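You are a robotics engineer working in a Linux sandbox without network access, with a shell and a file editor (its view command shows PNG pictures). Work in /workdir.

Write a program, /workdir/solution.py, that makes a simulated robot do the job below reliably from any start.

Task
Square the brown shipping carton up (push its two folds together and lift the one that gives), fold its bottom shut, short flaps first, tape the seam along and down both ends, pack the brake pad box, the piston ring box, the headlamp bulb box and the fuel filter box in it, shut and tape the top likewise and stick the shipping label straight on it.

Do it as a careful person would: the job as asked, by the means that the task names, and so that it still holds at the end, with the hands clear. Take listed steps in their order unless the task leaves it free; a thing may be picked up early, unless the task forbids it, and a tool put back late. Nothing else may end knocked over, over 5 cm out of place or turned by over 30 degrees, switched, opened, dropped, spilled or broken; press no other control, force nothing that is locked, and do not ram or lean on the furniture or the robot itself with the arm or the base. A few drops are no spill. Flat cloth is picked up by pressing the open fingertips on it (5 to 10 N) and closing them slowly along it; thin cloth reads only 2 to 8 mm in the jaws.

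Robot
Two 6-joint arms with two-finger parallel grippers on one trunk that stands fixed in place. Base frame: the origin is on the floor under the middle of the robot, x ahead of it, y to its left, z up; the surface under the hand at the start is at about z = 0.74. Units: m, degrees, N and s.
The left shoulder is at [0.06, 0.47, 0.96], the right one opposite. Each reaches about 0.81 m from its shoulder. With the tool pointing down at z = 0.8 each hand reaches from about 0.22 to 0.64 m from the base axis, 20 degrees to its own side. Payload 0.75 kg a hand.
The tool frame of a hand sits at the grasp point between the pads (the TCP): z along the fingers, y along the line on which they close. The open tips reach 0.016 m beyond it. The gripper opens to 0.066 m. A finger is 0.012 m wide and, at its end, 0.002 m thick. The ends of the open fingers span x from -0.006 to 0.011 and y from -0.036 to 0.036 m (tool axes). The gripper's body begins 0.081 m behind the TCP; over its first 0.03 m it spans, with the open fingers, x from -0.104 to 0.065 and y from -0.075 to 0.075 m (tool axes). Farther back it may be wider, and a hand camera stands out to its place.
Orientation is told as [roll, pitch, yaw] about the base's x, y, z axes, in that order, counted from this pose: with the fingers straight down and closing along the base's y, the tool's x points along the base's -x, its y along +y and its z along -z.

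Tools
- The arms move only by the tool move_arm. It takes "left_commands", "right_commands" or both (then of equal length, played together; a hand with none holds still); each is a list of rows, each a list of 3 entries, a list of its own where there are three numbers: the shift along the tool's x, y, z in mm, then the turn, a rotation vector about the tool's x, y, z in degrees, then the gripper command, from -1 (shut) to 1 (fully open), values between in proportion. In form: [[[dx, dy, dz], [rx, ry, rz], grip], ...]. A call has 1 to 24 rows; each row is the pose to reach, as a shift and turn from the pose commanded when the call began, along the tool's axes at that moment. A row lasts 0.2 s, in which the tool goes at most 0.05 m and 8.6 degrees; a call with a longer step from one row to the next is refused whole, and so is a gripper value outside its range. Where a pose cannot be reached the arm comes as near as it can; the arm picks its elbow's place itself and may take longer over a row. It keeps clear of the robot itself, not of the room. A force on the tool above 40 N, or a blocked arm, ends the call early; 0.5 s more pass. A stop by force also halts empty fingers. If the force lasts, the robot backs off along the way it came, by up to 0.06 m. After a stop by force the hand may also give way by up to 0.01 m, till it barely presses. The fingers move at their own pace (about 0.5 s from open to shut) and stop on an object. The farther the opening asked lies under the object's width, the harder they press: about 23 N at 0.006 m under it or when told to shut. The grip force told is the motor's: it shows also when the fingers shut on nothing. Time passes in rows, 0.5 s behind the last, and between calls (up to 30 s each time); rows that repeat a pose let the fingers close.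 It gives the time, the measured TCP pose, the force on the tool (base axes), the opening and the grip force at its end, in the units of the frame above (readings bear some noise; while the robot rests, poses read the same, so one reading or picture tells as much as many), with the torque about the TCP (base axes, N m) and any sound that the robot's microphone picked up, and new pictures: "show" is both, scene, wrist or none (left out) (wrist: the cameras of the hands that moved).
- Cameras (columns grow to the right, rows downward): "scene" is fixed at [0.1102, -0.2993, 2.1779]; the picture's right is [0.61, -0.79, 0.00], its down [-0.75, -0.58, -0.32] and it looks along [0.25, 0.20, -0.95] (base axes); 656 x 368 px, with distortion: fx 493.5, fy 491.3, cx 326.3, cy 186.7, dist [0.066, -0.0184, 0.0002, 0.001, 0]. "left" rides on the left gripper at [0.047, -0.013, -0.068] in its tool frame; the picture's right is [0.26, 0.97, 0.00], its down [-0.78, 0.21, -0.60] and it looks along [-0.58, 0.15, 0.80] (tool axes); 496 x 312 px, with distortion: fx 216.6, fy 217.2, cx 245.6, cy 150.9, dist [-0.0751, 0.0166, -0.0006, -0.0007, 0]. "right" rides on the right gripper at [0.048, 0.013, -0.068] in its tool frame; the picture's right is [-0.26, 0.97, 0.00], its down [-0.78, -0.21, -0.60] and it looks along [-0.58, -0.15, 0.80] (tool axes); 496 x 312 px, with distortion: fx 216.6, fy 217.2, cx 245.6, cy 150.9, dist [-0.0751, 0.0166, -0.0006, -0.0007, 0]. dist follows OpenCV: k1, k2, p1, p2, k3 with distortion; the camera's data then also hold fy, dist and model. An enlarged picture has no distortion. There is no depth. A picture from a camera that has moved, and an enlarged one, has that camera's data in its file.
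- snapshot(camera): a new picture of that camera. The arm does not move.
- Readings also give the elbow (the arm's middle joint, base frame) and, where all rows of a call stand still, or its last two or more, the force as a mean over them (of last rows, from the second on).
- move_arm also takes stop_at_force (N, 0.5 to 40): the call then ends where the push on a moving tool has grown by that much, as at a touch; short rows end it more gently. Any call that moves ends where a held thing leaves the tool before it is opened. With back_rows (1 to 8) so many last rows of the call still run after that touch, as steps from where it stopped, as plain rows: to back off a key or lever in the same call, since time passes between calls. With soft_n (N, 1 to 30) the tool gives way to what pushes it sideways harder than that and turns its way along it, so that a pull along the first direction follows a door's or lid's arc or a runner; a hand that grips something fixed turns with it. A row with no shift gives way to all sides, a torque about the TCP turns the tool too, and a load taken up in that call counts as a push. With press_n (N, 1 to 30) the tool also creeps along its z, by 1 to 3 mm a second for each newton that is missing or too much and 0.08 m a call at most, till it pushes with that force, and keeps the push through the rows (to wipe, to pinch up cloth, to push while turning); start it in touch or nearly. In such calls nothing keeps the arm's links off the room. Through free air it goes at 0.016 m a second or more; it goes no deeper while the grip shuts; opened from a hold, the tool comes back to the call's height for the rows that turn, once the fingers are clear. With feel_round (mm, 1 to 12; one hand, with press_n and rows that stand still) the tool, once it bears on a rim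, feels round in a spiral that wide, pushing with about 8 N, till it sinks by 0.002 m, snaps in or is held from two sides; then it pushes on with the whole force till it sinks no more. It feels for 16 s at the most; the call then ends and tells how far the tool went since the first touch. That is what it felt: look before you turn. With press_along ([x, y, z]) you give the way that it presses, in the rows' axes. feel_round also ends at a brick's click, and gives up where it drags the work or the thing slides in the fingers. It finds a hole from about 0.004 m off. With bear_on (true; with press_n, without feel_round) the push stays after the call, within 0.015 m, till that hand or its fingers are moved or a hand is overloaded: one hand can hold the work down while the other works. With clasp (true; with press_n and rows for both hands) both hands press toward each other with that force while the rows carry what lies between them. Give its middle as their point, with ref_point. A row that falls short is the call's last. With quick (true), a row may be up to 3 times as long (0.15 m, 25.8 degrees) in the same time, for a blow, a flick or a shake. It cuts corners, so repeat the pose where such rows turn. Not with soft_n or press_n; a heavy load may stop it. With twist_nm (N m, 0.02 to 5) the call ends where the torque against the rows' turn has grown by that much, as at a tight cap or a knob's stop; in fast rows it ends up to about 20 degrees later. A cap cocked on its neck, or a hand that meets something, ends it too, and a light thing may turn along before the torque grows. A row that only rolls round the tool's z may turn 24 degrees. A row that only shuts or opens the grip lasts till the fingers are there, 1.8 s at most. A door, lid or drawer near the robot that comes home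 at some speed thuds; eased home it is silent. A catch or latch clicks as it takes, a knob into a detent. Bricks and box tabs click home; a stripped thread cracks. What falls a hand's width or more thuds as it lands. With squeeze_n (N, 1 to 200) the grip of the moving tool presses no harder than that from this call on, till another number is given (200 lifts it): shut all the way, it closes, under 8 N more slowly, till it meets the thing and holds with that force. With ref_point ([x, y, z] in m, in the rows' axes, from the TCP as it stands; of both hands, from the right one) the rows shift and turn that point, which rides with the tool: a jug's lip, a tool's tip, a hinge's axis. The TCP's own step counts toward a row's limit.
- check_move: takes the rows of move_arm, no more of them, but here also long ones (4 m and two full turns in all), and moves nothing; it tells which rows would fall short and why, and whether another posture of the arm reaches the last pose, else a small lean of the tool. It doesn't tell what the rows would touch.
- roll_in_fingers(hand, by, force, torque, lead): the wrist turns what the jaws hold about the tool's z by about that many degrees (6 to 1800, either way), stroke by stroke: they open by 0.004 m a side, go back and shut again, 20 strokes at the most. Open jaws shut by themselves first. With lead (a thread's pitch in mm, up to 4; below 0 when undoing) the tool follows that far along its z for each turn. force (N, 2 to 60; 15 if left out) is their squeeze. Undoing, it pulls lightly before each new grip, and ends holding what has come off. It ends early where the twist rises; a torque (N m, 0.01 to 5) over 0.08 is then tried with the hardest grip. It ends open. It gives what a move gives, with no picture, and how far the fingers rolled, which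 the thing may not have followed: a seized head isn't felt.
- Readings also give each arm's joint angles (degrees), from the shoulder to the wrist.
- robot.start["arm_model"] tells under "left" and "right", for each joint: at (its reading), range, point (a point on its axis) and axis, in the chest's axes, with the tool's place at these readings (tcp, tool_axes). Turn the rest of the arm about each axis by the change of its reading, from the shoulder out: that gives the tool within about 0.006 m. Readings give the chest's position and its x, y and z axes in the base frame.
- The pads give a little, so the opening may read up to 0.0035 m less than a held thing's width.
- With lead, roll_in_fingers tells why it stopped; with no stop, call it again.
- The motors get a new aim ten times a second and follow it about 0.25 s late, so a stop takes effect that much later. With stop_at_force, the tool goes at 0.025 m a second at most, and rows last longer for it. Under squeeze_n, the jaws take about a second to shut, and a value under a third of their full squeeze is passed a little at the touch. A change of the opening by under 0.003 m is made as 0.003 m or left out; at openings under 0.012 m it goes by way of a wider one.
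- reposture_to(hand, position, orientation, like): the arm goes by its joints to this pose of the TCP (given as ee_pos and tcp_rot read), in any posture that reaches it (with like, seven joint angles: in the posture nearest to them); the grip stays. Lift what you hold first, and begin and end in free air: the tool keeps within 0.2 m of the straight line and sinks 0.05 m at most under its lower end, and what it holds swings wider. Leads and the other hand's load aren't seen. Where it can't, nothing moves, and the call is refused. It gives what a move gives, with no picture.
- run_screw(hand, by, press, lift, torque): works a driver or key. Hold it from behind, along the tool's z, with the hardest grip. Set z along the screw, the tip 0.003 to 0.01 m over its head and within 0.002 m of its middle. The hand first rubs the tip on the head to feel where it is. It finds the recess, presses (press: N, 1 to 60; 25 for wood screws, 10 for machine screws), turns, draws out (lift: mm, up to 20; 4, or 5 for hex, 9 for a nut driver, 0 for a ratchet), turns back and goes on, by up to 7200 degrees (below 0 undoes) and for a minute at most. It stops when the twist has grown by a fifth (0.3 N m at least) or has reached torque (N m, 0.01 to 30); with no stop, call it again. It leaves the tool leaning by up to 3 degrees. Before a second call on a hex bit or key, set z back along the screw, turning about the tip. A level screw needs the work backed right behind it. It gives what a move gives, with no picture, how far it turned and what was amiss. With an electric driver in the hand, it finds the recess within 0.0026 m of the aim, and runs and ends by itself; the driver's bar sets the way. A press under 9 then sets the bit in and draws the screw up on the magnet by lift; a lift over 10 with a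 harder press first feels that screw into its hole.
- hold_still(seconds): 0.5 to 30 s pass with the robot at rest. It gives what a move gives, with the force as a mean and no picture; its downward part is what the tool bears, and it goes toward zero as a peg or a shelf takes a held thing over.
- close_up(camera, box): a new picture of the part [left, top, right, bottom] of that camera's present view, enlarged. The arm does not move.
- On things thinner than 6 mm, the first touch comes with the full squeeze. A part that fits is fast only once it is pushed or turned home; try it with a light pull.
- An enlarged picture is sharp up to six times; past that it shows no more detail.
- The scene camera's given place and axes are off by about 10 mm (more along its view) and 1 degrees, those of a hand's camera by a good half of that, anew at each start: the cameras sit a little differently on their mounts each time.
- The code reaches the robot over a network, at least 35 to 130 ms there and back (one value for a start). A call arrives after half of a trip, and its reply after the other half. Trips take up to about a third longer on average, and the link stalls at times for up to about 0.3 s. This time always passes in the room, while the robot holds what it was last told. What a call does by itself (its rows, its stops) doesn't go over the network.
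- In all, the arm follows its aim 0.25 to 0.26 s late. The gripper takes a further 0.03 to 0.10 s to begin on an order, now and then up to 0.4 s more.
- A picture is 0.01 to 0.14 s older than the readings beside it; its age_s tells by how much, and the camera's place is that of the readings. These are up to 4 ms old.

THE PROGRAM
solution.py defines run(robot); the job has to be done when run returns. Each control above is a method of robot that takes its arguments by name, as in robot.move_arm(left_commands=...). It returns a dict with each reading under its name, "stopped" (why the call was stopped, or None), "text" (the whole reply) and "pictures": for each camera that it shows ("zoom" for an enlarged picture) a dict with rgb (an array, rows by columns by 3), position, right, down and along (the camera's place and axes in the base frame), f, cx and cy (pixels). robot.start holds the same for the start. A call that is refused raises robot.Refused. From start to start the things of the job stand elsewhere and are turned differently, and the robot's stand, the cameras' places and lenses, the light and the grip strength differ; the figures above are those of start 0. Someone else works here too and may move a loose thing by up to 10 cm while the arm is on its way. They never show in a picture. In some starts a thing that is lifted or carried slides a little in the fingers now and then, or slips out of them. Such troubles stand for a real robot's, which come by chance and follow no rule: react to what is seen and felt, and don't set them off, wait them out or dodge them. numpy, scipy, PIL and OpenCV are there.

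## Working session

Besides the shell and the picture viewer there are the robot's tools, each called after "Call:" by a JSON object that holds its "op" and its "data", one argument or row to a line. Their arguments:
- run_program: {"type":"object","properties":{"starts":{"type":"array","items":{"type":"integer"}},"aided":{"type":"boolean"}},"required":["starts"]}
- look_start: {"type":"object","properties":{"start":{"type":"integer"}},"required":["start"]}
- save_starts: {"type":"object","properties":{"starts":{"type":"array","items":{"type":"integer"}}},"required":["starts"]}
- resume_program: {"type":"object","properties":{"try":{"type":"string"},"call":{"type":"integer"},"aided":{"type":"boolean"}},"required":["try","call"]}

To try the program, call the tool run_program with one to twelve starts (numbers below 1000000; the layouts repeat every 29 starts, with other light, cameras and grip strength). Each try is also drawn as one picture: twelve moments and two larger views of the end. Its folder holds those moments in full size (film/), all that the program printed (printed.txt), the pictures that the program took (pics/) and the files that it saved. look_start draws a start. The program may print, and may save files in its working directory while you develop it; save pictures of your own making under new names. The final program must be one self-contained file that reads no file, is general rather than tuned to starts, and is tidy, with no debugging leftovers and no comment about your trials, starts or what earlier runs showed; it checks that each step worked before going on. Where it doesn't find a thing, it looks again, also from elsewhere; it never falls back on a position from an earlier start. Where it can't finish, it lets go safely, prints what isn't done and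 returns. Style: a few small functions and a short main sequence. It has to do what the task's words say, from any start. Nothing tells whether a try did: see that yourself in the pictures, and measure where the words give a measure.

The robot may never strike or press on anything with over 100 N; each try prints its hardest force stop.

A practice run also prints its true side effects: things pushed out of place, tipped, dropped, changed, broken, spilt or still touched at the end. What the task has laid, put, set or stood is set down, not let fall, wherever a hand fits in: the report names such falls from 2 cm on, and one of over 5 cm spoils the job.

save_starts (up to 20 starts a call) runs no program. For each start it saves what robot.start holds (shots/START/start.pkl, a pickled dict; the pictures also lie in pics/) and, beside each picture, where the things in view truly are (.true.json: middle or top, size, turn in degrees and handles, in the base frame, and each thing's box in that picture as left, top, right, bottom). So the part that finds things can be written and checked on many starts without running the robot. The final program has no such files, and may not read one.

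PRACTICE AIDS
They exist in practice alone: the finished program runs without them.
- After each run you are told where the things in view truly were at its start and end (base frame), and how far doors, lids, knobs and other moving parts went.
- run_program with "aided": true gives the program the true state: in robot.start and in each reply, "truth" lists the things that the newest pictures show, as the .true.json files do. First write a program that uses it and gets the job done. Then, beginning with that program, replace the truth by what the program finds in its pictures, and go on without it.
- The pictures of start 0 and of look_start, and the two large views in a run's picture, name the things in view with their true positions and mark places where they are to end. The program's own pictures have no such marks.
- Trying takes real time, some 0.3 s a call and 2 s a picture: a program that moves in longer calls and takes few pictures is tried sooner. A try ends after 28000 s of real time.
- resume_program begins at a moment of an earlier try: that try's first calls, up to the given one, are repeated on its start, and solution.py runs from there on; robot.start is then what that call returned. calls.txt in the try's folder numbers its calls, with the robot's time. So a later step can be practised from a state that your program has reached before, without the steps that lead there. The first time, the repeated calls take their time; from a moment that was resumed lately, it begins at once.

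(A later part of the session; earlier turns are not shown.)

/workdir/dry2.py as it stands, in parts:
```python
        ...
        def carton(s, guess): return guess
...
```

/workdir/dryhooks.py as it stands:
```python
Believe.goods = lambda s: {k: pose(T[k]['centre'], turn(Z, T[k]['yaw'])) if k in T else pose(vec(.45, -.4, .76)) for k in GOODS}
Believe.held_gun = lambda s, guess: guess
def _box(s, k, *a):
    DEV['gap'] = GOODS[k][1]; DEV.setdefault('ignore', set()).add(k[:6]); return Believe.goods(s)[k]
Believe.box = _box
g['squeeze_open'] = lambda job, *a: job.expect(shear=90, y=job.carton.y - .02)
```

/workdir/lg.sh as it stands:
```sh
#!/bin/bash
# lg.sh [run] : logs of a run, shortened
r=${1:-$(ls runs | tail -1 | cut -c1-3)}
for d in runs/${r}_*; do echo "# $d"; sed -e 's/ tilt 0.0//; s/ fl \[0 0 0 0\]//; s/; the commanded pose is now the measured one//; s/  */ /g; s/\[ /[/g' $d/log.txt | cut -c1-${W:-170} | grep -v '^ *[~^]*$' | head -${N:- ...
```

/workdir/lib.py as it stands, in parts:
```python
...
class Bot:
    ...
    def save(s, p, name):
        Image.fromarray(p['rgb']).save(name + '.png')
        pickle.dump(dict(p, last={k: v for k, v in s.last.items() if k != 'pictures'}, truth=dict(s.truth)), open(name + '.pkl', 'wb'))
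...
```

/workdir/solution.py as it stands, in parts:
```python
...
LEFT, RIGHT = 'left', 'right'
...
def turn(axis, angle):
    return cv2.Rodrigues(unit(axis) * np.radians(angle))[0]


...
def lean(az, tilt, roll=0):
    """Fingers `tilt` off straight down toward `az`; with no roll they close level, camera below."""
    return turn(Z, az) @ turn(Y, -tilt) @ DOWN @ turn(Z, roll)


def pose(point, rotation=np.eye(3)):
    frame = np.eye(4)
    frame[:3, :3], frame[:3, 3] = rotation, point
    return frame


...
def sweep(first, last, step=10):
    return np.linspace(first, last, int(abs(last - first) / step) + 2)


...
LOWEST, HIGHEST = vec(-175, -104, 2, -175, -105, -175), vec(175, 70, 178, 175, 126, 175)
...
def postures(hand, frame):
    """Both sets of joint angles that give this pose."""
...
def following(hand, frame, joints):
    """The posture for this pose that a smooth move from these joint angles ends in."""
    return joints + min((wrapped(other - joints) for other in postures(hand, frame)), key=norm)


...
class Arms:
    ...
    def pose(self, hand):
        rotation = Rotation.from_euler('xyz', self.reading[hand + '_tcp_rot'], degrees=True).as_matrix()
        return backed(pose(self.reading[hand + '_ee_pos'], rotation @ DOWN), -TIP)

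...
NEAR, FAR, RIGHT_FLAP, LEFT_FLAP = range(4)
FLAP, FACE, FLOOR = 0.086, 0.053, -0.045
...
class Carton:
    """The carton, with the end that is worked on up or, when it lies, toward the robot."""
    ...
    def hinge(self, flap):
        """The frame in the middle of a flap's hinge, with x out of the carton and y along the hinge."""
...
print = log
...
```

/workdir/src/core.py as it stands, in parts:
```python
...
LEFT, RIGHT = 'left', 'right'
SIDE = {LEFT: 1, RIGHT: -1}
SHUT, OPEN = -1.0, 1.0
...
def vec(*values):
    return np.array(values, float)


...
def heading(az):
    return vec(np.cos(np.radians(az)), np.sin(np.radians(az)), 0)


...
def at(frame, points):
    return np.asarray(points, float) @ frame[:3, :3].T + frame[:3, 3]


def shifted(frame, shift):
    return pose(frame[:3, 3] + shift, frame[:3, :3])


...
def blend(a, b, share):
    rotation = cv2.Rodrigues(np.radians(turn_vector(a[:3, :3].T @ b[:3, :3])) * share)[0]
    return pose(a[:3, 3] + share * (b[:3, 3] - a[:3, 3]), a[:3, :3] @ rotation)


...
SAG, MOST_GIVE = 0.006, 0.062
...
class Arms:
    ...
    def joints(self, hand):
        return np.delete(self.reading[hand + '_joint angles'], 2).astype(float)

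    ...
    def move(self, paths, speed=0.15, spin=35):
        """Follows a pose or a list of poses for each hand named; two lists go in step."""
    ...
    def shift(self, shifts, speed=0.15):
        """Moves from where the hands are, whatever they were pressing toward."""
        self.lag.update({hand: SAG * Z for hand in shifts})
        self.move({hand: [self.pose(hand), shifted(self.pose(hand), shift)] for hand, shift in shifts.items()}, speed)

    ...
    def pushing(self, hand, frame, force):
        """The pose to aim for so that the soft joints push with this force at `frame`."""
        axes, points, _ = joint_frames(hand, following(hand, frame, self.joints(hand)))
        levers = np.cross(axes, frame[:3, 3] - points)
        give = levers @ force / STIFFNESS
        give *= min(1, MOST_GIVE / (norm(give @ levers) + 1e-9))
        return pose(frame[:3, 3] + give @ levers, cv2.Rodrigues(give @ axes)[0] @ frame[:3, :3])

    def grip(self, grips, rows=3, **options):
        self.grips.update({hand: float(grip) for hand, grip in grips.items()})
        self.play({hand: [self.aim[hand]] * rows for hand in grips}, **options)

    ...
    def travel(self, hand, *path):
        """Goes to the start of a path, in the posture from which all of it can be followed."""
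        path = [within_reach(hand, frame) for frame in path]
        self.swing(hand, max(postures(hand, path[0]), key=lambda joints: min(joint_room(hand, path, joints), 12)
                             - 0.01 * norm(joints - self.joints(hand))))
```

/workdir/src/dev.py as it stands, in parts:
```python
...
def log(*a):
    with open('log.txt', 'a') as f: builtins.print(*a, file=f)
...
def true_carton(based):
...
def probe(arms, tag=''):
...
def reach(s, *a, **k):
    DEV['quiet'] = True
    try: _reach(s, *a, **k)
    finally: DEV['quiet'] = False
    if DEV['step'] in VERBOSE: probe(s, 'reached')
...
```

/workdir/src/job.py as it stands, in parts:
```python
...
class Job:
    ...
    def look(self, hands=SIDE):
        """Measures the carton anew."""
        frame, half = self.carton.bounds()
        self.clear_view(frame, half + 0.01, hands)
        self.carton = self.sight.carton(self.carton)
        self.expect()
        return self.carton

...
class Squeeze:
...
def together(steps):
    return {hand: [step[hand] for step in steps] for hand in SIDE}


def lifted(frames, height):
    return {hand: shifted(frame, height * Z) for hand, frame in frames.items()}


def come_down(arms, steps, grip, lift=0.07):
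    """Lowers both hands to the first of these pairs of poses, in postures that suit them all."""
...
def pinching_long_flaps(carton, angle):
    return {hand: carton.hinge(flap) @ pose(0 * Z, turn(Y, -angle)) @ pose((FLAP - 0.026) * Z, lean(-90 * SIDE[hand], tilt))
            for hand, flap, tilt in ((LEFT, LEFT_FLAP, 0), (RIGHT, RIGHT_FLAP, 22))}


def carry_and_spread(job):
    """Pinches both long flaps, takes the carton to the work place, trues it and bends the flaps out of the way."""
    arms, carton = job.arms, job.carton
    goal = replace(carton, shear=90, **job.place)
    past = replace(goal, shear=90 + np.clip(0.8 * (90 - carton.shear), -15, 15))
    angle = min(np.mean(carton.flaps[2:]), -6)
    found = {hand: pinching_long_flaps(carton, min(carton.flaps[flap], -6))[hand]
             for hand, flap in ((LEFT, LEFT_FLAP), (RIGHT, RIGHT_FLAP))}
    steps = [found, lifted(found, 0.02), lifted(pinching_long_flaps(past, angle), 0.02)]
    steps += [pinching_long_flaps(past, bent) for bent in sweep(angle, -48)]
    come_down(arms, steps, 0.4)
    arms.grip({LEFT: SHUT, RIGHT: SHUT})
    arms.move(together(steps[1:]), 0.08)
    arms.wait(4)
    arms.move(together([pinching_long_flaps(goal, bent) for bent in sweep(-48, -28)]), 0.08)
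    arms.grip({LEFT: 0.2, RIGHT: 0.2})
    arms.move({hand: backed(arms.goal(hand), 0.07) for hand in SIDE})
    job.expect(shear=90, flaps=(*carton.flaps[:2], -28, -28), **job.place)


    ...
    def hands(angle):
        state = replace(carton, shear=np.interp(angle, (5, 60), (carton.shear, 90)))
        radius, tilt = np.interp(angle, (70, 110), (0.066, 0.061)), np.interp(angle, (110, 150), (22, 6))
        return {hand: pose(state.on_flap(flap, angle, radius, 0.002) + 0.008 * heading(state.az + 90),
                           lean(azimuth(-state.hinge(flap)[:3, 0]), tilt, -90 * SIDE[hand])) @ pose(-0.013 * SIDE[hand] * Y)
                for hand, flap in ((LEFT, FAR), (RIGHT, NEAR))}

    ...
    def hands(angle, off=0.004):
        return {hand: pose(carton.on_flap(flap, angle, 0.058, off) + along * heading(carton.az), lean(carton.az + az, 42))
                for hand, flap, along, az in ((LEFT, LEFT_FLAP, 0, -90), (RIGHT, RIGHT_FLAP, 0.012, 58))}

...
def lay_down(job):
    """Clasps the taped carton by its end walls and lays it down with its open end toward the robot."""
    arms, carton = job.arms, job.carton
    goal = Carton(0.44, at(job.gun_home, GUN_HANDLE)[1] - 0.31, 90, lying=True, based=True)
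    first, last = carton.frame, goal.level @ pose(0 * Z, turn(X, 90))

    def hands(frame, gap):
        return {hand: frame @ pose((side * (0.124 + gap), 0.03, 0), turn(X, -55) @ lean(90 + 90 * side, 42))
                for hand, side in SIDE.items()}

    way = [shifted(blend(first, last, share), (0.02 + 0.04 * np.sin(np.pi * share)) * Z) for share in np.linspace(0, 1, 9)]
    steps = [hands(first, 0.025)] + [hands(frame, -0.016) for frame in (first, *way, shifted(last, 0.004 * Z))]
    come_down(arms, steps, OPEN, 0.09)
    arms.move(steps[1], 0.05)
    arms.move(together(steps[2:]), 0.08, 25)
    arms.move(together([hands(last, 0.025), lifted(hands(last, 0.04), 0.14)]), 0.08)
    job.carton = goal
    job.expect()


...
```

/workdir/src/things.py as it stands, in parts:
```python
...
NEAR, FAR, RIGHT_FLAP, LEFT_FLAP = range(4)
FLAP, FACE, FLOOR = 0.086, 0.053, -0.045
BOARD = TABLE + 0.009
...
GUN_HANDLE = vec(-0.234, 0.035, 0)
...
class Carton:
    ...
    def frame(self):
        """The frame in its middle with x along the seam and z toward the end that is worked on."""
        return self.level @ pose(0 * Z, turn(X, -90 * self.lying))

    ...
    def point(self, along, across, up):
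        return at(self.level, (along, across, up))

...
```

```bash
cd /workdir; V=1 python3 dry2.py 22 2>&1 | grep -E "jump|limit" | sed 's/np.float64//g; s/array//g' | cut -c1-200 | head -12
```

```text
130 l jump 45 {'left': ([ 56.826,  -1.675, 133.22 , -34.044,  11.137, 131.096]), 'right': ([ 31.964,  40.088,  69.208,  47.84 ,  61.513, -23.404])}
130 l limit q5 1 {'left': ([ 57.384,  -1.993, 137.178, -78.312,   7.278, 175.711]), 'right': ([ 30.451,  41.653,  68.904,  52.298,  63.419, -25.798])}
130 l jump 51 {'left': ([ 57.384,  -1.993, 137.178, -78.312,   7.278, 175.711]), 'right': ([ 30.451,  41.653,  68.904,  52.298,  63.419, -25.798])}
130 l limit q5 52 {'left': ([  57.974,   -1.735,  140.906, -129.173,   10.458,  226.996]), 'right': ([ 29.033,  43.379,  68.437,  56.494,  65.52 , -27.873])}
131 l limit q5 52 {'left': ([  57.974,   -1.735,  140.906, -129.173,   10.458,  226.996]), 'right': ([ 29.033,  43.379,  68.437,  56.494,  65.52 , -27.873])}
131 l limit q5 52 {'left': ([  57.974,   -1.735,  140.906, -129.173,   10.458,  226.996]), 'right': ([ 29.033,  43.379,  68.437,  56.494,  65.52 , -27.873])}
131 l limit q5 52 {'left': ([  57.974,   -1.735,  140.906, -129.173,   10.458,  226.996]), 'right': ([ 29.033,  43.379,  68.437,  56.494,  65.52 , -27.873])}
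131 l limit q5 52 {'left': ([  57.974,   -1.735,  140.906, -129.173,   10.458,  226.996]), 'right': ([ 29.033,  43.379,  68.437,  56.494,  65.52 , -27.873])}
131 l limit q5 52 {'left': ([  57.974,   -1.735,  140.906, -129.173,   10.458,  226.996]), 'right': ([ 29.033,  43.379,  68.437,  56.494,  65.52 , -27.873])}
131 l limit q5 52 {'left': ([  57.974,   -1.735,  140.906, -129.173,   10.458,  226.996]), 'right': ([ 29.033,  43.379,  68.437,  56.494,  65.52 , -27.873])}
131 l limit q5 52 {'left': ([  57.974,   -1.735,  140.906, -129.173,   10.458,  226.996]), 'right': ([ 29.033,  43.379,  68.437,  56.494,  65.52 , -27.873])}
131 l limit q5 52 {'left': ([  57.974,   -1.735,  140.906, -129.173,   10.458,  226.996]), 'right': ([ 29.033,  43.379,  68.437,  56.494,  65.52 , -27.873])}
```

```bash
cd /workdir; cat > k3.py <<'E'
exec(open('/workdir/solution.py').read())
import builtins; P=builtins.print
for place in (dict(x=.39,y=.023,az=41.4),dict(x=.39,y=-.039,az=38),dict(x=.435,y=.063,az=47.6)):
  for based in (False,True):
    c=Carton(**place,based=based)
    for tilt in (-25,-15,0,15,25):
        path=[c.hinge(LEFT_FLAP)@pose(0*Z,turn(Y,-a))@pose((FLAP-.026)*Z,lean(-90,tilt)) for a in sweep(-6,-60)]
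        out=[]
        for q in postures(LEFT,path[0]):
            qs=[]
            for f in path: q=following(LEFT,f,q); qs.append(q)
            qs=np.array(qs); out.append(f'room {min((qs-LOWEST).min(),(HIGHEST-qs).min()):.0f} min5 {abs(qs[:,4]).min():.0f} step {abs(np.diff(qs,axis=0)).max():.0f}')
        P(place['y'],based,tilt,out)
E
python3 k3.py
```

```text
0.023 False -25 ['room 39 min5 33 step 31', 'room -30 min5 33 step 31']
0.023 False -15 ['room 37 min5 17 step 55', 'room -43 min5 17 step 55']
0.023 False 0 ['room -59 min5 10 step 84', 'room -4 min5 10 step 84']
0.023 False 15 ['room -30 min5 33 step 30', 'room 11 min5 33 step 30']
0.023 False 25 ['room -26 min5 47 step 22', 'room 19 min5 47 step 22']
0.023 True -25 ['room 35 min5 31 step 32', 'room -59 min5 31 step 32']
0.023 True -15 ['room 23 min5 16 step 54', 'room -73 min5 16 step 54']
0.023 True 0 ['room 22 min5 8 step 89', 'room -38 min5 8 step 89']
0.023 True 15 ['room -59 min5 29 step 33', 'room 12 min5 29 step 33']
0.023 True 25 ['room -49 min5 43 step 24', 'room 22 min5 43 step 24']
-0.039 False -25 ['room 42 min5 31 step 32', 'room -28 min5 31 step 32']
-0.039 False -15 ['room 43 min5 16 step 58', 'room -42 min5 16 step 58']
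-0.039 False 0 ['room -58 min5 11 step 90', 'room -4 min5 11 step 90']
-0.039 False 15 ['room -27 min5 32 step 31', 'room 11 min5 32 step 31']
-0.039 False 25 ['room -22 min5 46 step 22', 'room 13 min5 46 step 22']
-0.039 True -25 ['room 39 min5 30 step 33', 'room -54 min5 30 step 33']
-0.039 True -15 ['room 25 min5 16 step 59', 'room -70 min5 16 step 59']
-0.039 True 0 ['room 39 min5 10 step 78', 'room -44 min5 10 step 78']
-0.039 True 15 ['room -54 min5 29 step 34', 'room 12 min5 29 step 34']
-0.039 True 25 ['room -44 min5 42 step 24', 'room 21 min5 42 step 24']
0.063 False -25 ['room 38 min5 33 step 31', 'room -30 min5 33 step 31']
0.063 False -15 ['room 36 min5 17 step 55', 'room -43 min5 17 step 55']
0.063 False 0 ['room -59 min5 10 step 84', 'room -4 min5 10 step 84']
0.063 False 15 ['room -30 min5 33 step 30', 'room 11 min5 33 step 30']
0.063 False 25 ['room -26 min5 47 step 22', 'room 19 min5 47 step 22']
0.063 True -25 ['room 35 min5 31 step 32', 'room -59 min5 31 step 32']
0.063 True -15 ['room 23 min5 16 step 53', 'room -73 min5 16 step 53']
0.063 True 0 ['room 21 min5 8 step 89', 'room -37 min5 8 step 89']
0.063 True 15 ['room -60 min5 29 step 33', 'room 12 min5 29 step 33']
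0.063 True 25 ['room -50 min5 43 step 24', 'room 22 min5 43 step 24']
```

```bash
cd /workdir; sed -i 's/for hand, flap, tilt in ((LEFT, LEFT_FLAP, 0), (RIGHT, RIGHT_FLAP, 22))}/for hand, flap in LONG_FLAPS.items()}/; s/lean(-90 \* SIDE\[hand\], tilt))$/lean(-90 * SIDE[hand], -22 * SIDE[hand]))/' src/job.py
python3 - <<'E'
p='/workdir/src/job.py'; s=open(p).read()
s=s.replace("""    found = {hand: pinching_long_flaps(carton, min(carton.flaps[flap], -6))[hand]
             for hand, flap in ((LEFT, LEFT_FLAP), (RIGHT, RIGHT_FLAP))}""","""    found = {hand: pinching_long_flaps(carton, min(carton.flaps[flap], -6))[hand] for hand, flap in LONG_FLAPS.items()}""")
open(p,'w').write(s)
p='/workdir/src/things.py'; s=open(p).read()
s=s.replace("FLAP, FACE, FLOOR =","LONG_FLAPS = {LEFT: LEFT_FLAP, RIGHT: RIGHT_FLAP}\nFLAP, FACE, FLOOR =")
open(p,'w').write(s)
E
grep -n -A3 "def pinching_long" src/job.py
cat > x6.py <<'E'

_tip = tip_over
def tip_over(job):
    p = job.sight.view; c = vec(job.gun_home[0, 3] + .19, 0, .85); d = c - p['position']; u = vec(d @ p['right'], d @ p['down']) / (d @ p['along']) * p['f'] + (p['cx'], p['cy'])
    Image.fromarray(job.arms.robot.close_up(camera='scene', box=[int(max(0, u[0] - 100)), int(max(0, u[1] - 80)), int(u[0] + 100), int(u[1] + 80)])['pictures']['zoom']['rgb']).save('leaflet.png')
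    _tip(job)
STEPS = tuple(tip_over if s is _tip else s for s in STEPS)
E
./b.py -r 86 9 -l 11 -v tip_over -c 12 -x x6.py
```

```text
247:def pinching_long_flaps(carton, angle):
248-    return {hand: carton.hinge(flap) @ pose(0 * Z, turn(Y, -angle)) @ pose((FLAP - 0.026) * Z, lean(-90 * SIDE[hand], -22 * SIDE[hand]))
249-            for hand, flap in LONG_FLAPS.items()}
250-
resume 086_start17 call 279
```

Call:
{"op": "resume_program", "data": {
  "try": "086_start17",
  "call": 279,
  "aided": true
}}

```text
start 17: the program ran to its end; ended at 454 s after 99 calls; force stops 2, the hardest at 40 N; side effects: none; picture: runs/087_start17/film.png
truly, at the start (base frame, m): brake pad box middle [0.406, -0.43, 0.764], turned 56.0 degrees; brown shipping carton inside top [0.426, 0.155, 0.828], turned -94.0 degrees; piston ring box middle [0.492, -0.48, 0.76], turned 63.0 degrees; headlamp bulb box middle [0.481, -0.3, 0.769], turned 61.0 degrees; fuel filter box middle [0.568, -0.35, 0.768], turned 58.0 degrees; shipping label middle [0.539, 0.524, 0.824], turned -90.0 degrees; brown shipping carton back bottom flap middle [0.364, -0.011, 0.752], turned to 0.0 degrees (shut 90.0, open 0.0); brown shipping carton front bottom flap middle [0.377, 0.159, 0.742], turned to 0.0 degrees (shut 90.0, open 0.0); brown shipping carton left bottom flap middle [0.383, 0.193, 0.749], turned to 0.0 degrees (shut 90.0, open 0.0); brown shipping carton back wall middle [0.458, -0.018, 0.752], turned to 178.0 degrees (shut 90.0, open 0.0); brown shipping carton left wall middle [0.473, 0.187, 0.749], turned to 2.0 degrees (shut 90.0, open 0.0); brown shipping carton back top flap middle [0.551, -0.024, 0.752], turned to 0.0 degrees (shut 90.0, open 0.0);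 spares board middle [0.492, -0.381, 0.75], turned -30.0 degrees; brown shipping carton left top flap middle [0.562, 0.18, 0.749], turned to 0.0 degrees (shut 90.0, open 0.0); brown shipping carton front top flap middle [0.564, 0.145, 0.742], turned to 0.0 degrees (shut 90.0, open 0.0)
truly, at the end (base frame, m): brown shipping carton middle [0.421, 0.051, 0.876], turned -89.0 degrees; brake pad box middle [0.406, -0.43, 0.764], turned 56.0 degrees; brown shipping carton inside top [0.508, 0.053, 0.921], turned -89.0 degrees; piston ring box middle [0.492, -0.48, 0.76], turned 63.0 degrees; headlamp bulb box middle [0.481, -0.3, 0.769], turned 61.0 degrees; fuel filter box middle [0.568, -0.35, 0.768], turned 58.0 degrees; shipping label middle [0.539, 0.524, 0.824], turned -90.0 degrees; brown shipping carton left bottom flap middle [0.505, 0.129, 0.923], turned to 90.0 degrees (shut 90.0, open 0.0); brown shipping carton left wall middle [0.506, 0.172, 0.876], turned to 88.0 degrees (shut 90.0, open 0.0); brown shipping carton front bottom flap middle [0.464, 0.052, 0.927], turned to 90.3 degrees (shut 90.0, open 0.0); brown shipping carton back bottom flap middle [0.552, 0.048, 0.927], turned to 90.1 degrees (shut 90.0, open 0.0); brown shipping carton back wall middle [0.595, 0.049, 0.876], turned to 92.0 degrees (shut 90.0, open 0.0); brown shipping carton right bottom flap middle [0.511, -0.029, 0.923], turned to 90.0 degrees (shut 90.0, open 0.0); red tape gun middle [0.483, 0.378, 0.778], turned -3.0 degrees; brown shipping carton front top flap middle [0.421, 0.051, 0.783], turned to -0.4 degrees (shut 90.0, open 0.0); brown shipping carton right wall middle [0.511, -0.072, 0.876], turned to 88.0 degrees (shut 90.0, open 0.0)
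truly, parts that move: brown shipping carton back bottom flap turns from 90 (shut) to 0 (open) degrees: 0 at the start, 0 to 90.3 on the way, 90.1 at the end; brown shipping carton front bottom flap turns from 90 (shut) to 0 (open) degrees: 0 at the start, 0 to 90.3 on the way, 90.3 at the end; brown shipping carton left bottom flap turns from 90 (shut) to 0 (open) degrees: 0 at the start, 0 to 90.2 on the way, 90 at the end; brown shipping carton back wall turns from 90 (shut) to 0 (open) degrees: 178 at the start, 92 to 178 on the way, 92 at the end; brown shipping carton left wall turns from 90 (shut) to 0 (open) degrees: 2 at the start, 2 to 88 on the way, 88 at the end; brown shipping carton back top flap turns from 90 (shut) to 0 (open) degrees: 0 at the start, 0 to 0 on the way, 0 at the end; brown shipping carton left top flap turns from 90 (shut) to 0 (open) degrees: 0 at the start, 0 to 0 on the way, 0 at the end; brown shipping carton front top flap turns from 90 (shut) to 0 (open) degrees: 0 at the start, -5.5 to 1.2 on the way, -0.4 at the end
```

```bash
cd /workdir; ./lg.sh
```

```text
# runs/087_start17
== 9 tip_over call 280 t=336.0
283 look (0.391,0.030) az 38 sh 88 
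 285 L [239 240 23] F[0 -1 -4] g66 R [-41 -171 132] F[-4 1 -1] g66 (0.391,0.030) az 38 sh 88 
 297 reached L [149 30 53] F[-5 6 0] g66 R [-150 30 57] F[0 0 2] g66 
 300 reached L [149 30 0] F[2 -2 2] g66 R [-150 30 3] F[-1 0 2] g66 
 302 L [112 34 -13] F[8 -6 -4] g66 R [-123 36 -1] F[-9 -4 2] g66 (0.397,0.034) az 38 sh 88 
 304 L [121 55 19] F[5 1 -4] g66 R [-113 71 65] F[1 0 0] g66 (0.453,0.028) az 64 sh 88 tilt 8.7 z 0.892 
 306 L [126 59 5] F[9 8 0] g66 R [-120 67 18] F[-10 8 0] g66 (0.503,0.047) az 89 sh 88 
 308 L [128 56 -18] F[8 5 2] g66 R [-120 68 -17] F[-10 7 2] g66 (0.510,0.051) az 93 sh 88 
 310 L [168 62 105] F[0 0 -4] g66 R [-159 82 107] F[0 0 -4] g66 
312 look (0.510,0.051) az 93 sh 88 
 314 L [168 61 108] F[-1 -1 -3] g66 R [-197 173 382] F[0 1 -3] g66 
 323 reached L [150 29 55] F[0 -1 3] g66 R [-150 30 56] F[0 0 3] g66 
 325 reached L [149 29 0] F[0 -1 3] g66 R [-149 30 0] F[1 -1 3] g66 
 327 L [116 31 -5] F[7 3 1] g66 R [-122 26 -7] F[-7 4 2] g66 (0.509,0.054) az 92 sh 88 
 329 L [123 47 51] F[10 6 0] g66 R [-124 45 46] F[-8 4 -1] g66 (0.509,0.051) az 92 sh 88 
 331 L [121 48 57] F[17 14 34] g63 R [-120 48 57] F[-9 4 26] g65 (0.514,0.052) az 92 sh 88 
 NOTE 332 stopped in row 2 (left hand): the force on the tool passed its limit at 40 N (the readings are from after the stop)
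 333 L [121 50 59] F[0 -4 3] g65 R [-121 48 57] F[3 -8 3] g66 (0.518,0.052) az 92 sh 88 
Trying again to tip the carton over: stopped in row 2 (left hand): the force on the tool passed its limit at 40 N (the readings are from after the stop)
 335 L [160 30 87] F[0 1 -4] g66 R [-122 48 55] F[3 -7 0] g66 (0.515,0.054) az 93 sh 88 
 337 L [161 30 210] F[-1 1 -4] g66 
 339 R [-165 39 84] F[1 0 -3] g66 
 341 R [-165 38 219] F[-3 11 -4] g66 
343 look (0.515,0.053) az 93 sh 88 
 345 R [-221 204 506] F[-2 2 -6] g66 (0.515,0.053) az 93 sh 88 
 355 reached L [149 30 59] F[-2 -2 2] g66 R [-149 31 58] F[-1 3 3] g66 (0.515,0.054) az 93 sh 88 
 360 reached L [149 30 4] F[-1 -1 2] g66 R [-150 30 6] F[2 -1 1] g66 
 362 L [116 30 0] F[6 4 2] g66 R [-123 25 2] F[-7 5 2] g66 (0.514,0.056) az 92 sh 88 
 364 L [122 49 57] F[4 4 1] g66 R [-123 47 54] F[-5 5 0] g66 (0.513,0.053) az 92 sh 88 
 366 L [118 50 59] F[12 11 31] g64 R [-111 47 64] F[-8 6 26] g65 (0.508,0.049) az 91 sh 88 fl [98 90 90 90] 
 NOTE 367 stopped in row 3 (left hand): the force on the tool passed its limit at 40 N (the readings are from after the stop)
 368 L [119 51 61] F[-1 -5 4] g65 R [-111 48 66] F[3 -8 4] g65 (0.514,0.049) az 91 sh 88 fl [97 90 90 90] 
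Trying again to tip the carton over: stopped in row 3 (left hand): the force on the tool passed its limit at 40 N (the readings are from after the stop)
 370 L [163 33 85] F[0 0 -4] g66 (0.511,0.050) az 91 sh 88 fl [97 90 90 90] 
 372 L [164 29 207] F[0 3 -4] g66 (0.511,0.050) az 91 sh 88 fl [96 90 90 90] 
 374 R [-158 30 89] F[0 -1 -4] g66 (0.508,0.050) az 91 sh 88 
 376 R [-160 31 224] F[-4 11 -5] g66 
378 look (0.508,0.050) az 91 sh 88 
", line 1103, in tip_over
 _tip(job)
 File "solution.py", line 855, in tip_over
 job.until(lambda: job.look().lying, lambda: lay_down(job), 'tip the carton over')
 File "solution.py", line 450, in until
 raise Trouble(f'could not {what}')
<run_path>.Trouble: could not tip the carton over
== end call 378 t 453.6
```

View /workdir/runs/087_start17/leaflet.png

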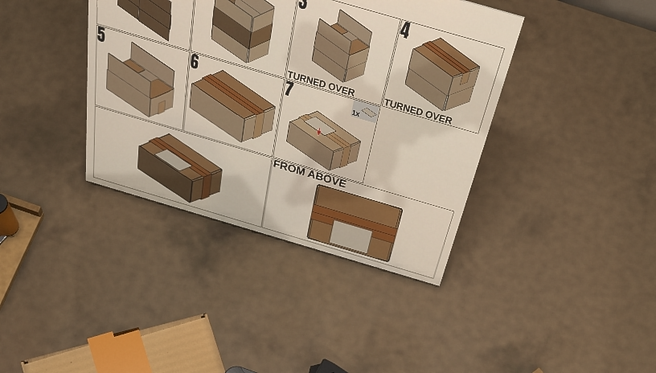

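```bash
cd /workdir; grep -l "def clasp(c,az,roll,out)" runs/*/solution.py; for f in $(grep -l "def clasp(c,az,roll,out)" runs/*/solution.py); do d=$(dirname $f); echo $d; cut -c1-260 $d/log.txt 2>/dev/null | head -14 || head -14 $d/printed.txt; done; python3 -c "
import json
d=json.load(open('shots/0/pics/000_scene.true.json')); print(d.keys()); print([ (t['name'],t.get('centre')) for t in d['things'] if 'goal' in t['name']]); print({k:v for k,v in d.items() if k!='things'})"
```

```text
runs/050_start0/solution.py
runs/050_start0
267 ready L [0.518 0.184 0.876] [ 2.2  0.  -2.9] R [ 0.308 -0.011  0.876] [-1.1 -3.3  0.9] C [0.393 0.127 0.876] 25 0 btf=-0 ftf=2 ltf=0 lw=92 rtf=1
   PLAN 268 left  limit5:[  16.   38.   87.   66.   68. -174.]
268 clasp L [0.505 0.182 0.859] [13.5  5.2 -2.8] R [0.32  0.011 0.865] [ -7.3 -12.9   2.9] C [0.369 0.149 0.876] 39 0 btf=-1 ftf=2 ltf=0 lw=92 rtf=1
   PLAN 269 left  limit0:[  16.   38.   87.   66.   68. -174.]
269 tip L [0.502 0.187 0.884] [ 5.3  5.6 -3.6] R [ 0.337 -0.005  0.883] [-2.5  2.9 -3.1] C [0.371 0.136 0.876] 46 0 btf=-1 ftf=2 ltf=0 lw=92 rtf=1
270 tip L [0.471 0.153 0.905] [-7.9  2.9 -0.5] R [ 0.384 -0.049  0.901] [-3.3 -2.8 -0.3] C [0.324 0.105 0.877] 46 1 btf=-1 ftf=2 ltf=0 lw=92 rtf=1
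271 tip L [0.45  0.134 0.848] [-7.   3.3  1. ] R [ 0.447 -0.091  0.844] [-8.6 -3.4  0.7] C [0.325 0.06  0.876] 30 0 btf=-0 ftf=-1 ltf=0 lw=92 rtf=1
272 tip L [0.449 0.134 0.826] [-4.8  3.   2.3] R [ 0.446 -0.091  0.823] [-6.2 -3.8  2.2] C [0.326 0.058 0.876] 30 0 btf=-0 ftf=-1 ltf=0 lw=92 rtf=1
275 off L [0.45  0.208 0.915] [ 7.3 -1.7 -1.7] R [ 0.45  -0.166  0.914] [ 7.4  1.9 -1.8] C [0.326 0.058 0.876] 30 0 btf=-0 ftf=-1 ltf=0 lw=92 rtf=1
[[ 0.865  0.502  0.     0.326]
 [ 0.502 -0.865 -0.     0.058]
 [-0.     0.    -1.     0.876]
 [ 0.     0.     0.     1.   ]]
dict_keys(['time_s', 'things'])
[]
{'time_s': 0.0}
```

```bash
cd /workdir; python3 - <<'E'
p='/workdir/src/job.py'; s=open(p).read()
a=s.index("    def hands(frame, gap):"); b=s.index("    job.carton = goal\n")
s=s[:a]+'''    def hands(frame, gap=0.0, force=0):
        return {hand: arms.pushing(hand, frame @ pose((side * (0.126 + gap), 0.02, 0), turn(X, -55) @ lean(90 + 90 * side, 55)),
                                   -side * force * frame[:3, 0]) for hand, side in SIDE.items()}

    way = [shifted(blend(first, last, share), (0.025 + 0.04 * np.sin(np.pi * share)) * Z) for share in np.linspace(0, 1, 9)]
    way = [first, *way, shifted(last, 0.004 * Z)]
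    come_down(arms, [hands(first, 0.025), *map(hands, way)], OPEN, 0.09)
    arms.move(together([hands(first), hands(first, force=14)]), 0.04)
    arms.move(together([hands(frame, force=14) for frame in way[1:]]), 0.08, 25)
    arms.move(together([hands(last), hands(last, 0.025), lifted(hands(last, 0.04), 0.14)]), 0.08)
'''+s[b:]
open(p,'w').write(s)
E
./b.py -r 86 9 -l 11 -v tip_over -c 8
```

```text
resume 086_start17 call 279
```

Call:
{"op": "resume_program", "data": {
  "try": "086_start17",
  "call": 279,
  "aided": true
}}

```text
start 17: the program ran to its end; ended at 467 s after 125 calls; force stops 3, the hardest at 41 N; side effects: none; picture: runs/088_start17/film.png
truly, at the start (base frame, m): brake pad box middle [0.406, -0.43, 0.764], turned 56.0 degrees; brown shipping carton inside top [0.426, 0.155, 0.828], turned -94.0 degrees; piston ring box middle [0.492, -0.48, 0.76], turned 63.0 degrees; headlamp bulb box middle [0.481, -0.3, 0.769], turned 61.0 degrees; fuel filter box middle [0.568, -0.35, 0.768], turned 58.0 degrees; shipping label middle [0.539, 0.524, 0.824], turned -90.0 degrees; brown shipping carton back bottom flap middle [0.364, -0.011, 0.752], turned to 0.0 degrees (shut 90.0, open 0.0); brown shipping carton front bottom flap middle [0.377, 0.159, 0.742], turned to 0.0 degrees (shut 90.0, open 0.0); brown shipping carton left bottom flap middle [0.383, 0.193, 0.749], turned to 0.0 degrees (shut 90.0, open 0.0); brown shipping carton back wall middle [0.458, -0.018, 0.752], turned to 178.0 degrees (shut 90.0, open 0.0); brown shipping carton left wall middle [0.473, 0.187, 0.749], turned to 2.0 degrees (shut 90.0, open 0.0); brown shipping carton back top flap middle [0.551, -0.024, 0.752], turned to 0.0 degrees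 (shut 90.0, open 0.0); spares board middle [0.492, -0.381, 0.75], turned -30.0 degrees; brown shipping carton left top flap middle [0.562, 0.18, 0.749], turned to 0.0 degrees (shut 90.0, open 0.0); brown shipping carton front top flap middle [0.564, 0.145, 0.742], turned to 0.0 degrees (shut 90.0, open 0.0)
truly, at the end (base frame, m): brown shipping carton middle [0.403, 0.008, 0.876], turned -93.0 degrees; brake pad box middle [0.406, -0.43, 0.764], turned 56.0 degrees; brown shipping carton inside top [0.49, 0.004, 0.921], turned -93.0 degrees; piston ring box middle [0.492, -0.48, 0.76], turned 63.0 degrees; headlamp bulb box middle [0.481, -0.3, 0.769], turned 61.0 degrees; fuel filter box middle [0.568, -0.35, 0.768], turned 58.0 degrees; shipping label middle [0.539, 0.524, 0.824], turned -90.0 degrees; brown shipping carton left bottom flap middle [0.492, 0.079, 0.923], turned to 90.0 degrees (shut 90.0, open 0.0); brown shipping carton right bottom flap middle [0.487, -0.078, 0.923], turned to 90.0 degrees (shut 90.0, open 0.0); brown shipping carton left wall middle [0.496, 0.122, 0.876], turned to 87.9 degrees (shut 90.0, open 0.0); brown shipping carton right wall middle [0.483, -0.121, 0.876], turned to 87.9 degrees (shut 90.0, open 0.0); brown shipping carton front bottom flap middle [0.446, 0.006, 0.927], turned to 90.2 degrees (shut 90.0, open 0.0); brown shipping carton back bottom flap middle [0.533, -0.005, 0.927], turned to 90.2 degrees (shut 90.0, open 0.0); brown shipping carton back wall middle [0.576, -0.007, 0.876], turned to 92.1 degrees (shut 90.0, open 0.0); brown shipping carton right top flap middle [0.483, -0.122, 0.786], turned to -0.9 degrees (shut 90.0, open 0.0); red tape gun middle [0.483, 0.378, 0.778], turned -3.0 degrees
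truly, parts that move: brown shipping carton back bottom flap turns from 90 (shut) to 0 (open) degrees: 0 at the start, 0 to 90.3 on the way, 90.2 at the end; brown shipping carton front bottom flap turns from 90 (shut) to 0 (open) degrees: 0 at the start, 0 to 90.2 on the way, 90.2 at the end; brown shipping carton left bottom flap turns from 90 (shut) to 0 (open) degrees: 0 at the start, 0 to 90.1 on the way, 90 at the end; brown shipping carton back wall turns from 90 (shut) to 0 (open) degrees: 178 at the start, 92 to 178 on the way, 92.1 at the end; brown shipping carton left wall turns from 90 (shut) to 0 (open) degrees: 2 at the start, 2 to 88 on the way, 87.9 at the end; brown shipping carton back top flap turns from 90 (shut) to 0 (open) degrees: 0 at the start, -0.1 to 12 on the way, 5.2 at the end; brown shipping carton left top flap turns from 90 (shut) to 0 (open) degrees: 0 at the start, 0 to 0 on the way, 0 at the end; brown shipping carton front top flap turns from 90 (shut) to 0 (open) degrees: 0 at the start, -10.3 to 1.3 on the way, -1.2 at the end
```

```bash
cd /workdir; N=40 ./lg.sh
```

```text
# runs/088_start17
== 9 tip_over call 280 t=336.0
282 look (0.391,0.030) az 38 sh 88 
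 284 L [239 240 23] F[0 -1 -4] g66 R [-42 -171 130] F[-5 1 -1] g66 (0.391,0.030) az 38 sh 88 
 297 reached L [150 20 54] F[-1 0 2] g66 R [-151 19 58] F[1 2 2] g66 
 302 reached L [149 21 -1] F[1 -1 2] g66 R [-151 19 4] F[-1 0 2] g66 
 304 L [113 22 -16] F[8 -6 -4] g66 R [-123 20 5] F[-9 -4 2] g66 
 306 R [-123 22 6] F[-15 -5 3] g66 (0.391,0.031) az 38 sh 88 
 308 L [119 34 22] F[14 -8 -5] g66 R [-113 32 66] F[-6 4 -1] g66 (0.404,0.023) az 46 sh 88 tilt 7.7 z 0.891 
 310 L [122 43 28] F[1 -8 -4] g66 R [-75 39 77] F[-4 2 1] g66 (0.421,-0.002) az 67 sh 88 
 312 L [131 63 10] F[0 -2 -1] g66 R [-44 1 71] F[-16 6 27] g63 (0.432,-0.005) az 67 sh 88 
 NOTE 313 stopped in row 4 (right hand): the force on the tool passed its limit at 41 N (the readings are from after the stop)
 314 L [121 82 0] F[0 -4 -3] g66 R [-48 -2 74] F[1 -2 4] g65 (0.459,0.002) az 68 sh 88 tilt 4.4 z 0.879 
Trying again to tip the carton over: stopped in row 4 (right hand): the force on the tool passed its limit at 41 N (the readings are from after the stop)
 316 L [174 80 26] F[-1 0 -3] g66 (0.456,0.003) az 68 sh 88 tilt 4.2 z 0.88 
 318 L [176 79 145] F[0 -1 -4] g66 
 320 R [-67 -18 85] F[5 -6 -3] g66 (0.460,-0.027) az 71 sh 88 
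 322 R [-65 -19 200] F[1 0 -3] g66 
323 look (0.460,-0.027) az 71 sh 88 
 325 
 337 reached L [151 20 70] F[0 -2 2] g66 R [-151 21 55] F[1 1 3] g66 
 342 reached L [150 20 12] F[-1 -2 1] g66 R [-152 20 0] F[1 0 3] g66 
 344 L [114 28 12] F[4 4 3] g66 R [-122 26 -1] F[-8 2 1] g66 (0.459,-0.029) az 71 sh 88 
 346 R [-122 28 0] F[-16 3 2] g66 (0.460,-0.027) az 71 sh 88 
 348 L [119 49 42] F[11 0 -4] g66 R [-119 40 41] F[-11 0 -5] g66 (0.469,-0.017) az 72 sh 88 
 350 L [112 61 61] F[0 5 0] g66 R [-80 57 61] F[-3 4 0] g66 (0.468,-0.011) az 80 sh 88 
 352 L [137 85 30] F[0 7 2] g66 R [-50 39 69] F[-16 8 31] g63 (0.484,-0.014) az 80 sh 88 
 NOTE 353 stopped in row 3 (right hand): the force on the tool passed its limit at 40 N (the readings are from after the stop)
 354 L [133 88 16] F[-1 -7 -4] g66 R [-52 37 73] F[4 -5 3] g65 (0.490,-0.004) az 81 sh 88 tilt 0.9 z 0.876 
Trying again to tip the carton over: stopped in row 3 (right hand): the force on the tool passed its limit at 40 N (the readings are from after the stop)
 356 L [183 82 39] F[-1 1 -4] g66 (0.489,-0.004) az 81 sh 88 tilt 0.7 z 0.876 
 358 L [185 82 158] F[-1 -1 -2] g66 
 360 R [-86 16 87] F[4 -8 -2] g66 (0.483,-0.019) az 86 sh 88 
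 362 R [-85 14 202] F[0 -1 -4] g66 
364 look (0.483,-0.019) az 86 sh 88 
 366 R [-175 -61 202] F[2 -8 1] g66 
 377 reached L [151 20 68] F[-1 -1 3] g66 R [-151 21 58] F[1 -2 3] g66 
 382 reached L [150 20 12] F[-1 1 2] g66 R [-150 21 2] F[0 0 3] g66 
 384 L [115 31 11] F[7 4 2] g66 R [-122 28 1] F[-9 3 0] g66 (0.483,-0.017) az 86 sh 88 
 386 L [115 28 11] F[13 5 1] g66 (0.484,-0.015) az 86 sh 88 
 388 L [119 45 46] F[11 -1 -4] g66 R [-120 38 38] F[-11 1 -5] g66 (0.486,-0.003) az 84 sh 88 
```

```bash
cd /workdir; cat > x7.py <<'E'

def tip_over(job):
    arms, c = job.arms, job.look()
    goal = replace(c, x=.42, y=at(job.gun_home, GUN_HANDLE)[1] - 0.31, az=90)
    def hands(frame, gap=0.0, force=0, tilt=42, roll=0, spin=0):
        return {hand: arms.pushing(hand, frame @ pose((side * (0.126 + gap), 0, 0), turn(X, roll) @ lean(90 + 90 * side, tilt, spin)),
                                   -side * force * frame[:3, 0]) for hand, side in SIDE.items()}
    come_down(arms, [hands(c.frame, .025, roll=-30), hands(goal.frame, tilt=90)], OPEN, .09)
    arms.move(together([hands(c.frame, roll=-30), hands(c.frame, force=8, roll=-30)]), .04)
    arms.move(together([hands(blend(c.frame, goal.frame, u), force=8, roll=-30 + 30 * u) for u in (.25, .5, .75, 1)]), .08)
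    arms.move(hands(goal.frame, .02)); probe(arms, 'yawed')
    F = goal.frame
    for tilt in (66, 78, 90, 100):
        arms.reach(hands(F, .02, tilt=tilt))
        arms.move(together([hands(F, tilt=tilt), hands(F, force=10, tilt=tilt)]), .04); probe(arms, f'{tilt} clasp')
        arms.move(hands(shifted(F, .035 * Z), force=10, tilt=tilt), .04); probe(arms, f'{tilt} lift')
        arms.move(hands(F, force=10, tilt=tilt), .04)
        arms.move(hands(F, .02, tilt=tilt), .06)
    log(arms.joints(LEFT), arms.joints(RIGHT))
STEPS = STEPS[:9] + (tip_over,)
E
./b.py -r 86 9 -x x7.py
```

```text
resume 086_start17 call 279
```

Call:
{"op": "resume_program", "data": {
  "try": "086_start17",
  "call": 279,
  "aided": true
}}

```text
start 17: the program ran to its end; ended at 400 s after 56 calls; force stops 0; side effects: none; picture: runs/089_start17/film.png
truly, at the start (base frame, m): brake pad box middle [0.406, -0.43, 0.764], turned 56.0 degrees; brown shipping carton inside top [0.426, 0.155, 0.828], turned -94.0 degrees; piston ring box middle [0.492, -0.48, 0.76], turned 63.0 degrees; headlamp bulb box middle [0.481, -0.3, 0.769], turned 61.0 degrees; fuel filter box middle [0.568, -0.35, 0.768], turned 58.0 degrees; shipping label middle [0.539, 0.524, 0.824], turned -90.0 degrees; brown shipping carton back bottom flap middle [0.364, -0.011, 0.752], turned to 0.0 degrees (shut 90.0, open 0.0); brown shipping carton front bottom flap middle [0.377, 0.159, 0.742], turned to 0.0 degrees (shut 90.0, open 0.0); brown shipping carton left bottom flap middle [0.383, 0.193, 0.749], turned to 0.0 degrees (shut 90.0, open 0.0); brown shipping carton back wall middle [0.458, -0.018, 0.752], turned to 178.0 degrees (shut 90.0, open 0.0); brown shipping carton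 left wall middle [0.473, 0.187, 0.749], turned to 2.0 degrees (shut 90.0, open 0.0); brown shipping carton back top flap middle [0.551, -0.024, 0.752], turned to 0.0 degrees (shut 90.0, open 0.0); spares board middle [0.492, -0.381, 0.75], turned -30.0 degrees; brown shipping carton left top flap middle [0.562, 0.18, 0.749], turned to 0.0 degrees (shut 90.0, open 0.0); brown shipping carton front top flap middle [0.564, 0.145, 0.742], turned to 0.0 degrees (shut 90.0, open 0.0)
truly, at the end (base frame, m): brown shipping carton middle [0.301, 0.085, 0.876], turned -111.0 degrees; brake pad box middle [0.406, -0.43, 0.764], turned 56.0 degrees; brown shipping carton inside top [0.382, 0.055, 0.921], turned -111.0 degrees; piston ring box middle [0.492, -0.48, 0.76], turned 63.0 degrees; headlamp bulb box middle [0.481, -0.3, 0.769], turned 61.0 degrees; fuel filter box middle [0.568, -0.35, 0.768], turned 58.0 degrees; shipping label middle [0.539, 0.524, 0.824], turned -90.0 degrees; brown shipping carton left wall middle [0.424, 0.166, 0.876], turned to 88.0 degrees (shut 90.0, open 0.0); brown shipping carton right wall middle [0.338, -0.062, 0.876], turned to 88.0 degrees (shut 90.0, open 0.0); brown shipping carton left bottom flap middle [0.407, 0.126, 0.923], turned to 89.9 degrees (shut 90.0, open 0.0); brown shipping carton right bottom flap middle [0.355, -0.022, 0.923], turned to 89.9 degrees (shut 90.0, open 0.0); brown shipping carton right top flap middle [0.338, -0.062, 0.787], turned to -0.0 degrees (shut 90.0, open 0.0); brown shipping carton back wall middle [0.461, 0.019, 0.876], turned to 92.0 degrees (shut 90.0, open 0.0); brown shipping carton back bottom flap middle [0.421, 0.034, 0.927], turned to 90.1 degrees (shut 90.0, open 0.0); brown shipping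 carton front bottom flap middle [0.341, 0.07, 0.927], turned to 90.2 degrees (shut 90.0, open 0.0); brown shipping carton back top flap middle [0.461, 0.019, 0.783], turned to -0.0 degrees (shut 90.0, open 0.0)
truly, parts that move: brown shipping carton back bottom flap turns from 90 (shut) to 0 (open) degrees: 0 at the start, 0 to 90.3 on the way, 90.1 at the end; brown shipping carton front bottom flap turns from 90 (shut) to 0 (open) degrees: 0 at the start, 0 to 90.2 on the way, 90.2 at the end; brown shipping carton left bottom flap turns from 90 (shut) to 0 (open) degrees: 0 at the start, 0 to 90.1 on the way, 89.9 at the end; brown shipping carton back wall turns from 90 (shut) to 0 (open) degrees: 178 at the start, 92 to 178 on the way, 92 at the end; brown shipping carton left wall turns from 90 (shut) to 0 (open) degrees: 2 at the start, 2 to 88 on the way, 88 at the end; brown shipping carton back top flap turns from 90 (shut) to 0 (open) degrees: 0 at the start, -0.1 to 0 on the way, -0 at the end; brown shipping carton left top flap turns from 90 (shut) to 0 (open) degrees: 0 at the start, 0 to 0 on the way, 0 at the end; brown shipping carton front top flap turns from 90 (shut) to 0 (open) degrees: 0 at the start, 0 to 1.3 on the way, 1.1 at the end
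```

```bash
cd /workdir; N=40 ./lg.sh
```

```text
# runs/089_start17
== 9 tip_over call 280 t=336.0
282 look (0.391,0.030) az 38 sh 88 
 295 yawed L [142 -20 -6] F[-1 2 -2] g66 R [-150 -24 -5] F[6 1 -2] g66 (0.382,0.042) az 67 sh 88 
 301 66 clasp L [122 -8 -5] F[7 -5 -1] g66 R [-125 -31 -20] F[-12 1 2] g66 (0.388,0.055) az 69 sh 88 tilt 1.0 z 0.878 
 303 66 lift L [120 -19 24] F[11 -6 -2] g66 R [-123 -29 -11] F[-13 -1 -7] g66 (0.382,0.061) az 71 sh 88 tilt 7.8 z 0.89 
 311 78 clasp L [120 -15 -6] F[5 0 3] g66 R [-125 -34 -14] F[-11 1 1] g66 (0.385,0.059) az 69 sh 88 
 313 78 lift L [119 -24 15] F[14 -8 -2] g66 R [-126 -33 -6] F[-12 -1 -1] g66 (0.383,0.068) az 72 sh 88 tilt 4.6 z 0.884 
 321 90 clasp L [118 -11 -6] F[2 -3 2] g66 R [-125 -34 -26] F[-6 2 2] g66 (0.381,0.050) az 69 sh 88 
 323 90 lift L [117 -10 15] F[8 -8 -3] g66 R [-122 -26 -21] F[-11 0 -6] g66 (0.387,0.056) az 71 sh 88 tilt 5.7 z 0.887 
 331 100 clasp L [117 -11 -9] F[2 -2 2] g66 R [-127 -35 -28] F[-4 1 4] g66 (0.380,0.051) az 69 sh 88 
 333 100 lift L [116 -10 12] F[9 -8 -3] g66 R [-122 -29 -24] F[-10 0 -7] g66 (0.384,0.056) az 72 sh 88 tilt 5.7 z 0.887 
[10.6 48.4 87.8 78.4 92.1 -149.1] [44. 14. 131.6 148.7 25.6 -174.4]
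== end call 335 t 399.4
```

```bash
cd /workdir; cat > x7.py <<'E'

def tip_over(job):
    arms, c = job.arms, job.look(); sign = 1
    tests = [(g, ty, tx) for g in (SHUT, OPEN) for ty, tx in ((0, 0), (12, 0), (24, 0), (40, 0), (-12, 0), (-24, 0), (-40, 0), (0, 12), (0, 25), (0, 40))]
    for g, ty, tx in tests:
        R = lean(c.az - 90, ty) @ turn(X, tx)
        f = pose(c.point(0, 0, FACE + .002), R)
        if g == OPEN: f = f @ pose(.033 * Y * (1 if (R @ Y)[2] > 0 else -1) * (tx != 0))
        if tx == 0 and ty == 0: arms.grip({LEFT: g}, 3); arms.travel(LEFT, shifted(f, .05 * Z))
        arms.reach({LEFT: shifted(f, .025 * Z)}, tolerance=.005); arms.lag[LEFT][2] = SAG
        arms.move({LEFT: arms.pushing(LEFT, f, -8 * Z)}, .04); arms.robot.snapshot(camera='scene'); c0 = true_carton(False); p0 = arms.pose(LEFT)[:3, 3]
        d = sign * heading(c.az); sign = -sign
        arms.move({LEFT: arms.pushing(LEFT, shifted(f, .02 * d), -8 * Z + 3 * d)}, .03); arms.robot.snapshot(camera='scene'); c = true_carton(False)
        log(g, ty, tx, 'hand', round(1000 * (arms.pose(LEFT)[:3, 3] - p0) @ d), 'carton', round(1000 * vec(c.x - c0.x, c.y - c0.y, 0) @ d), 'F', np.round(arms.reading['left_ft_force']))
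        arms.shift({LEFT: .03 * Z}); arms.robot.snapshot(camera='scene'); c = true_carton(False)
STEPS = STEPS[:9] + (tip_over,)
E
./b.py -r 86 9 -x x7.py
```

```text
resume 086_start17 call 279
```

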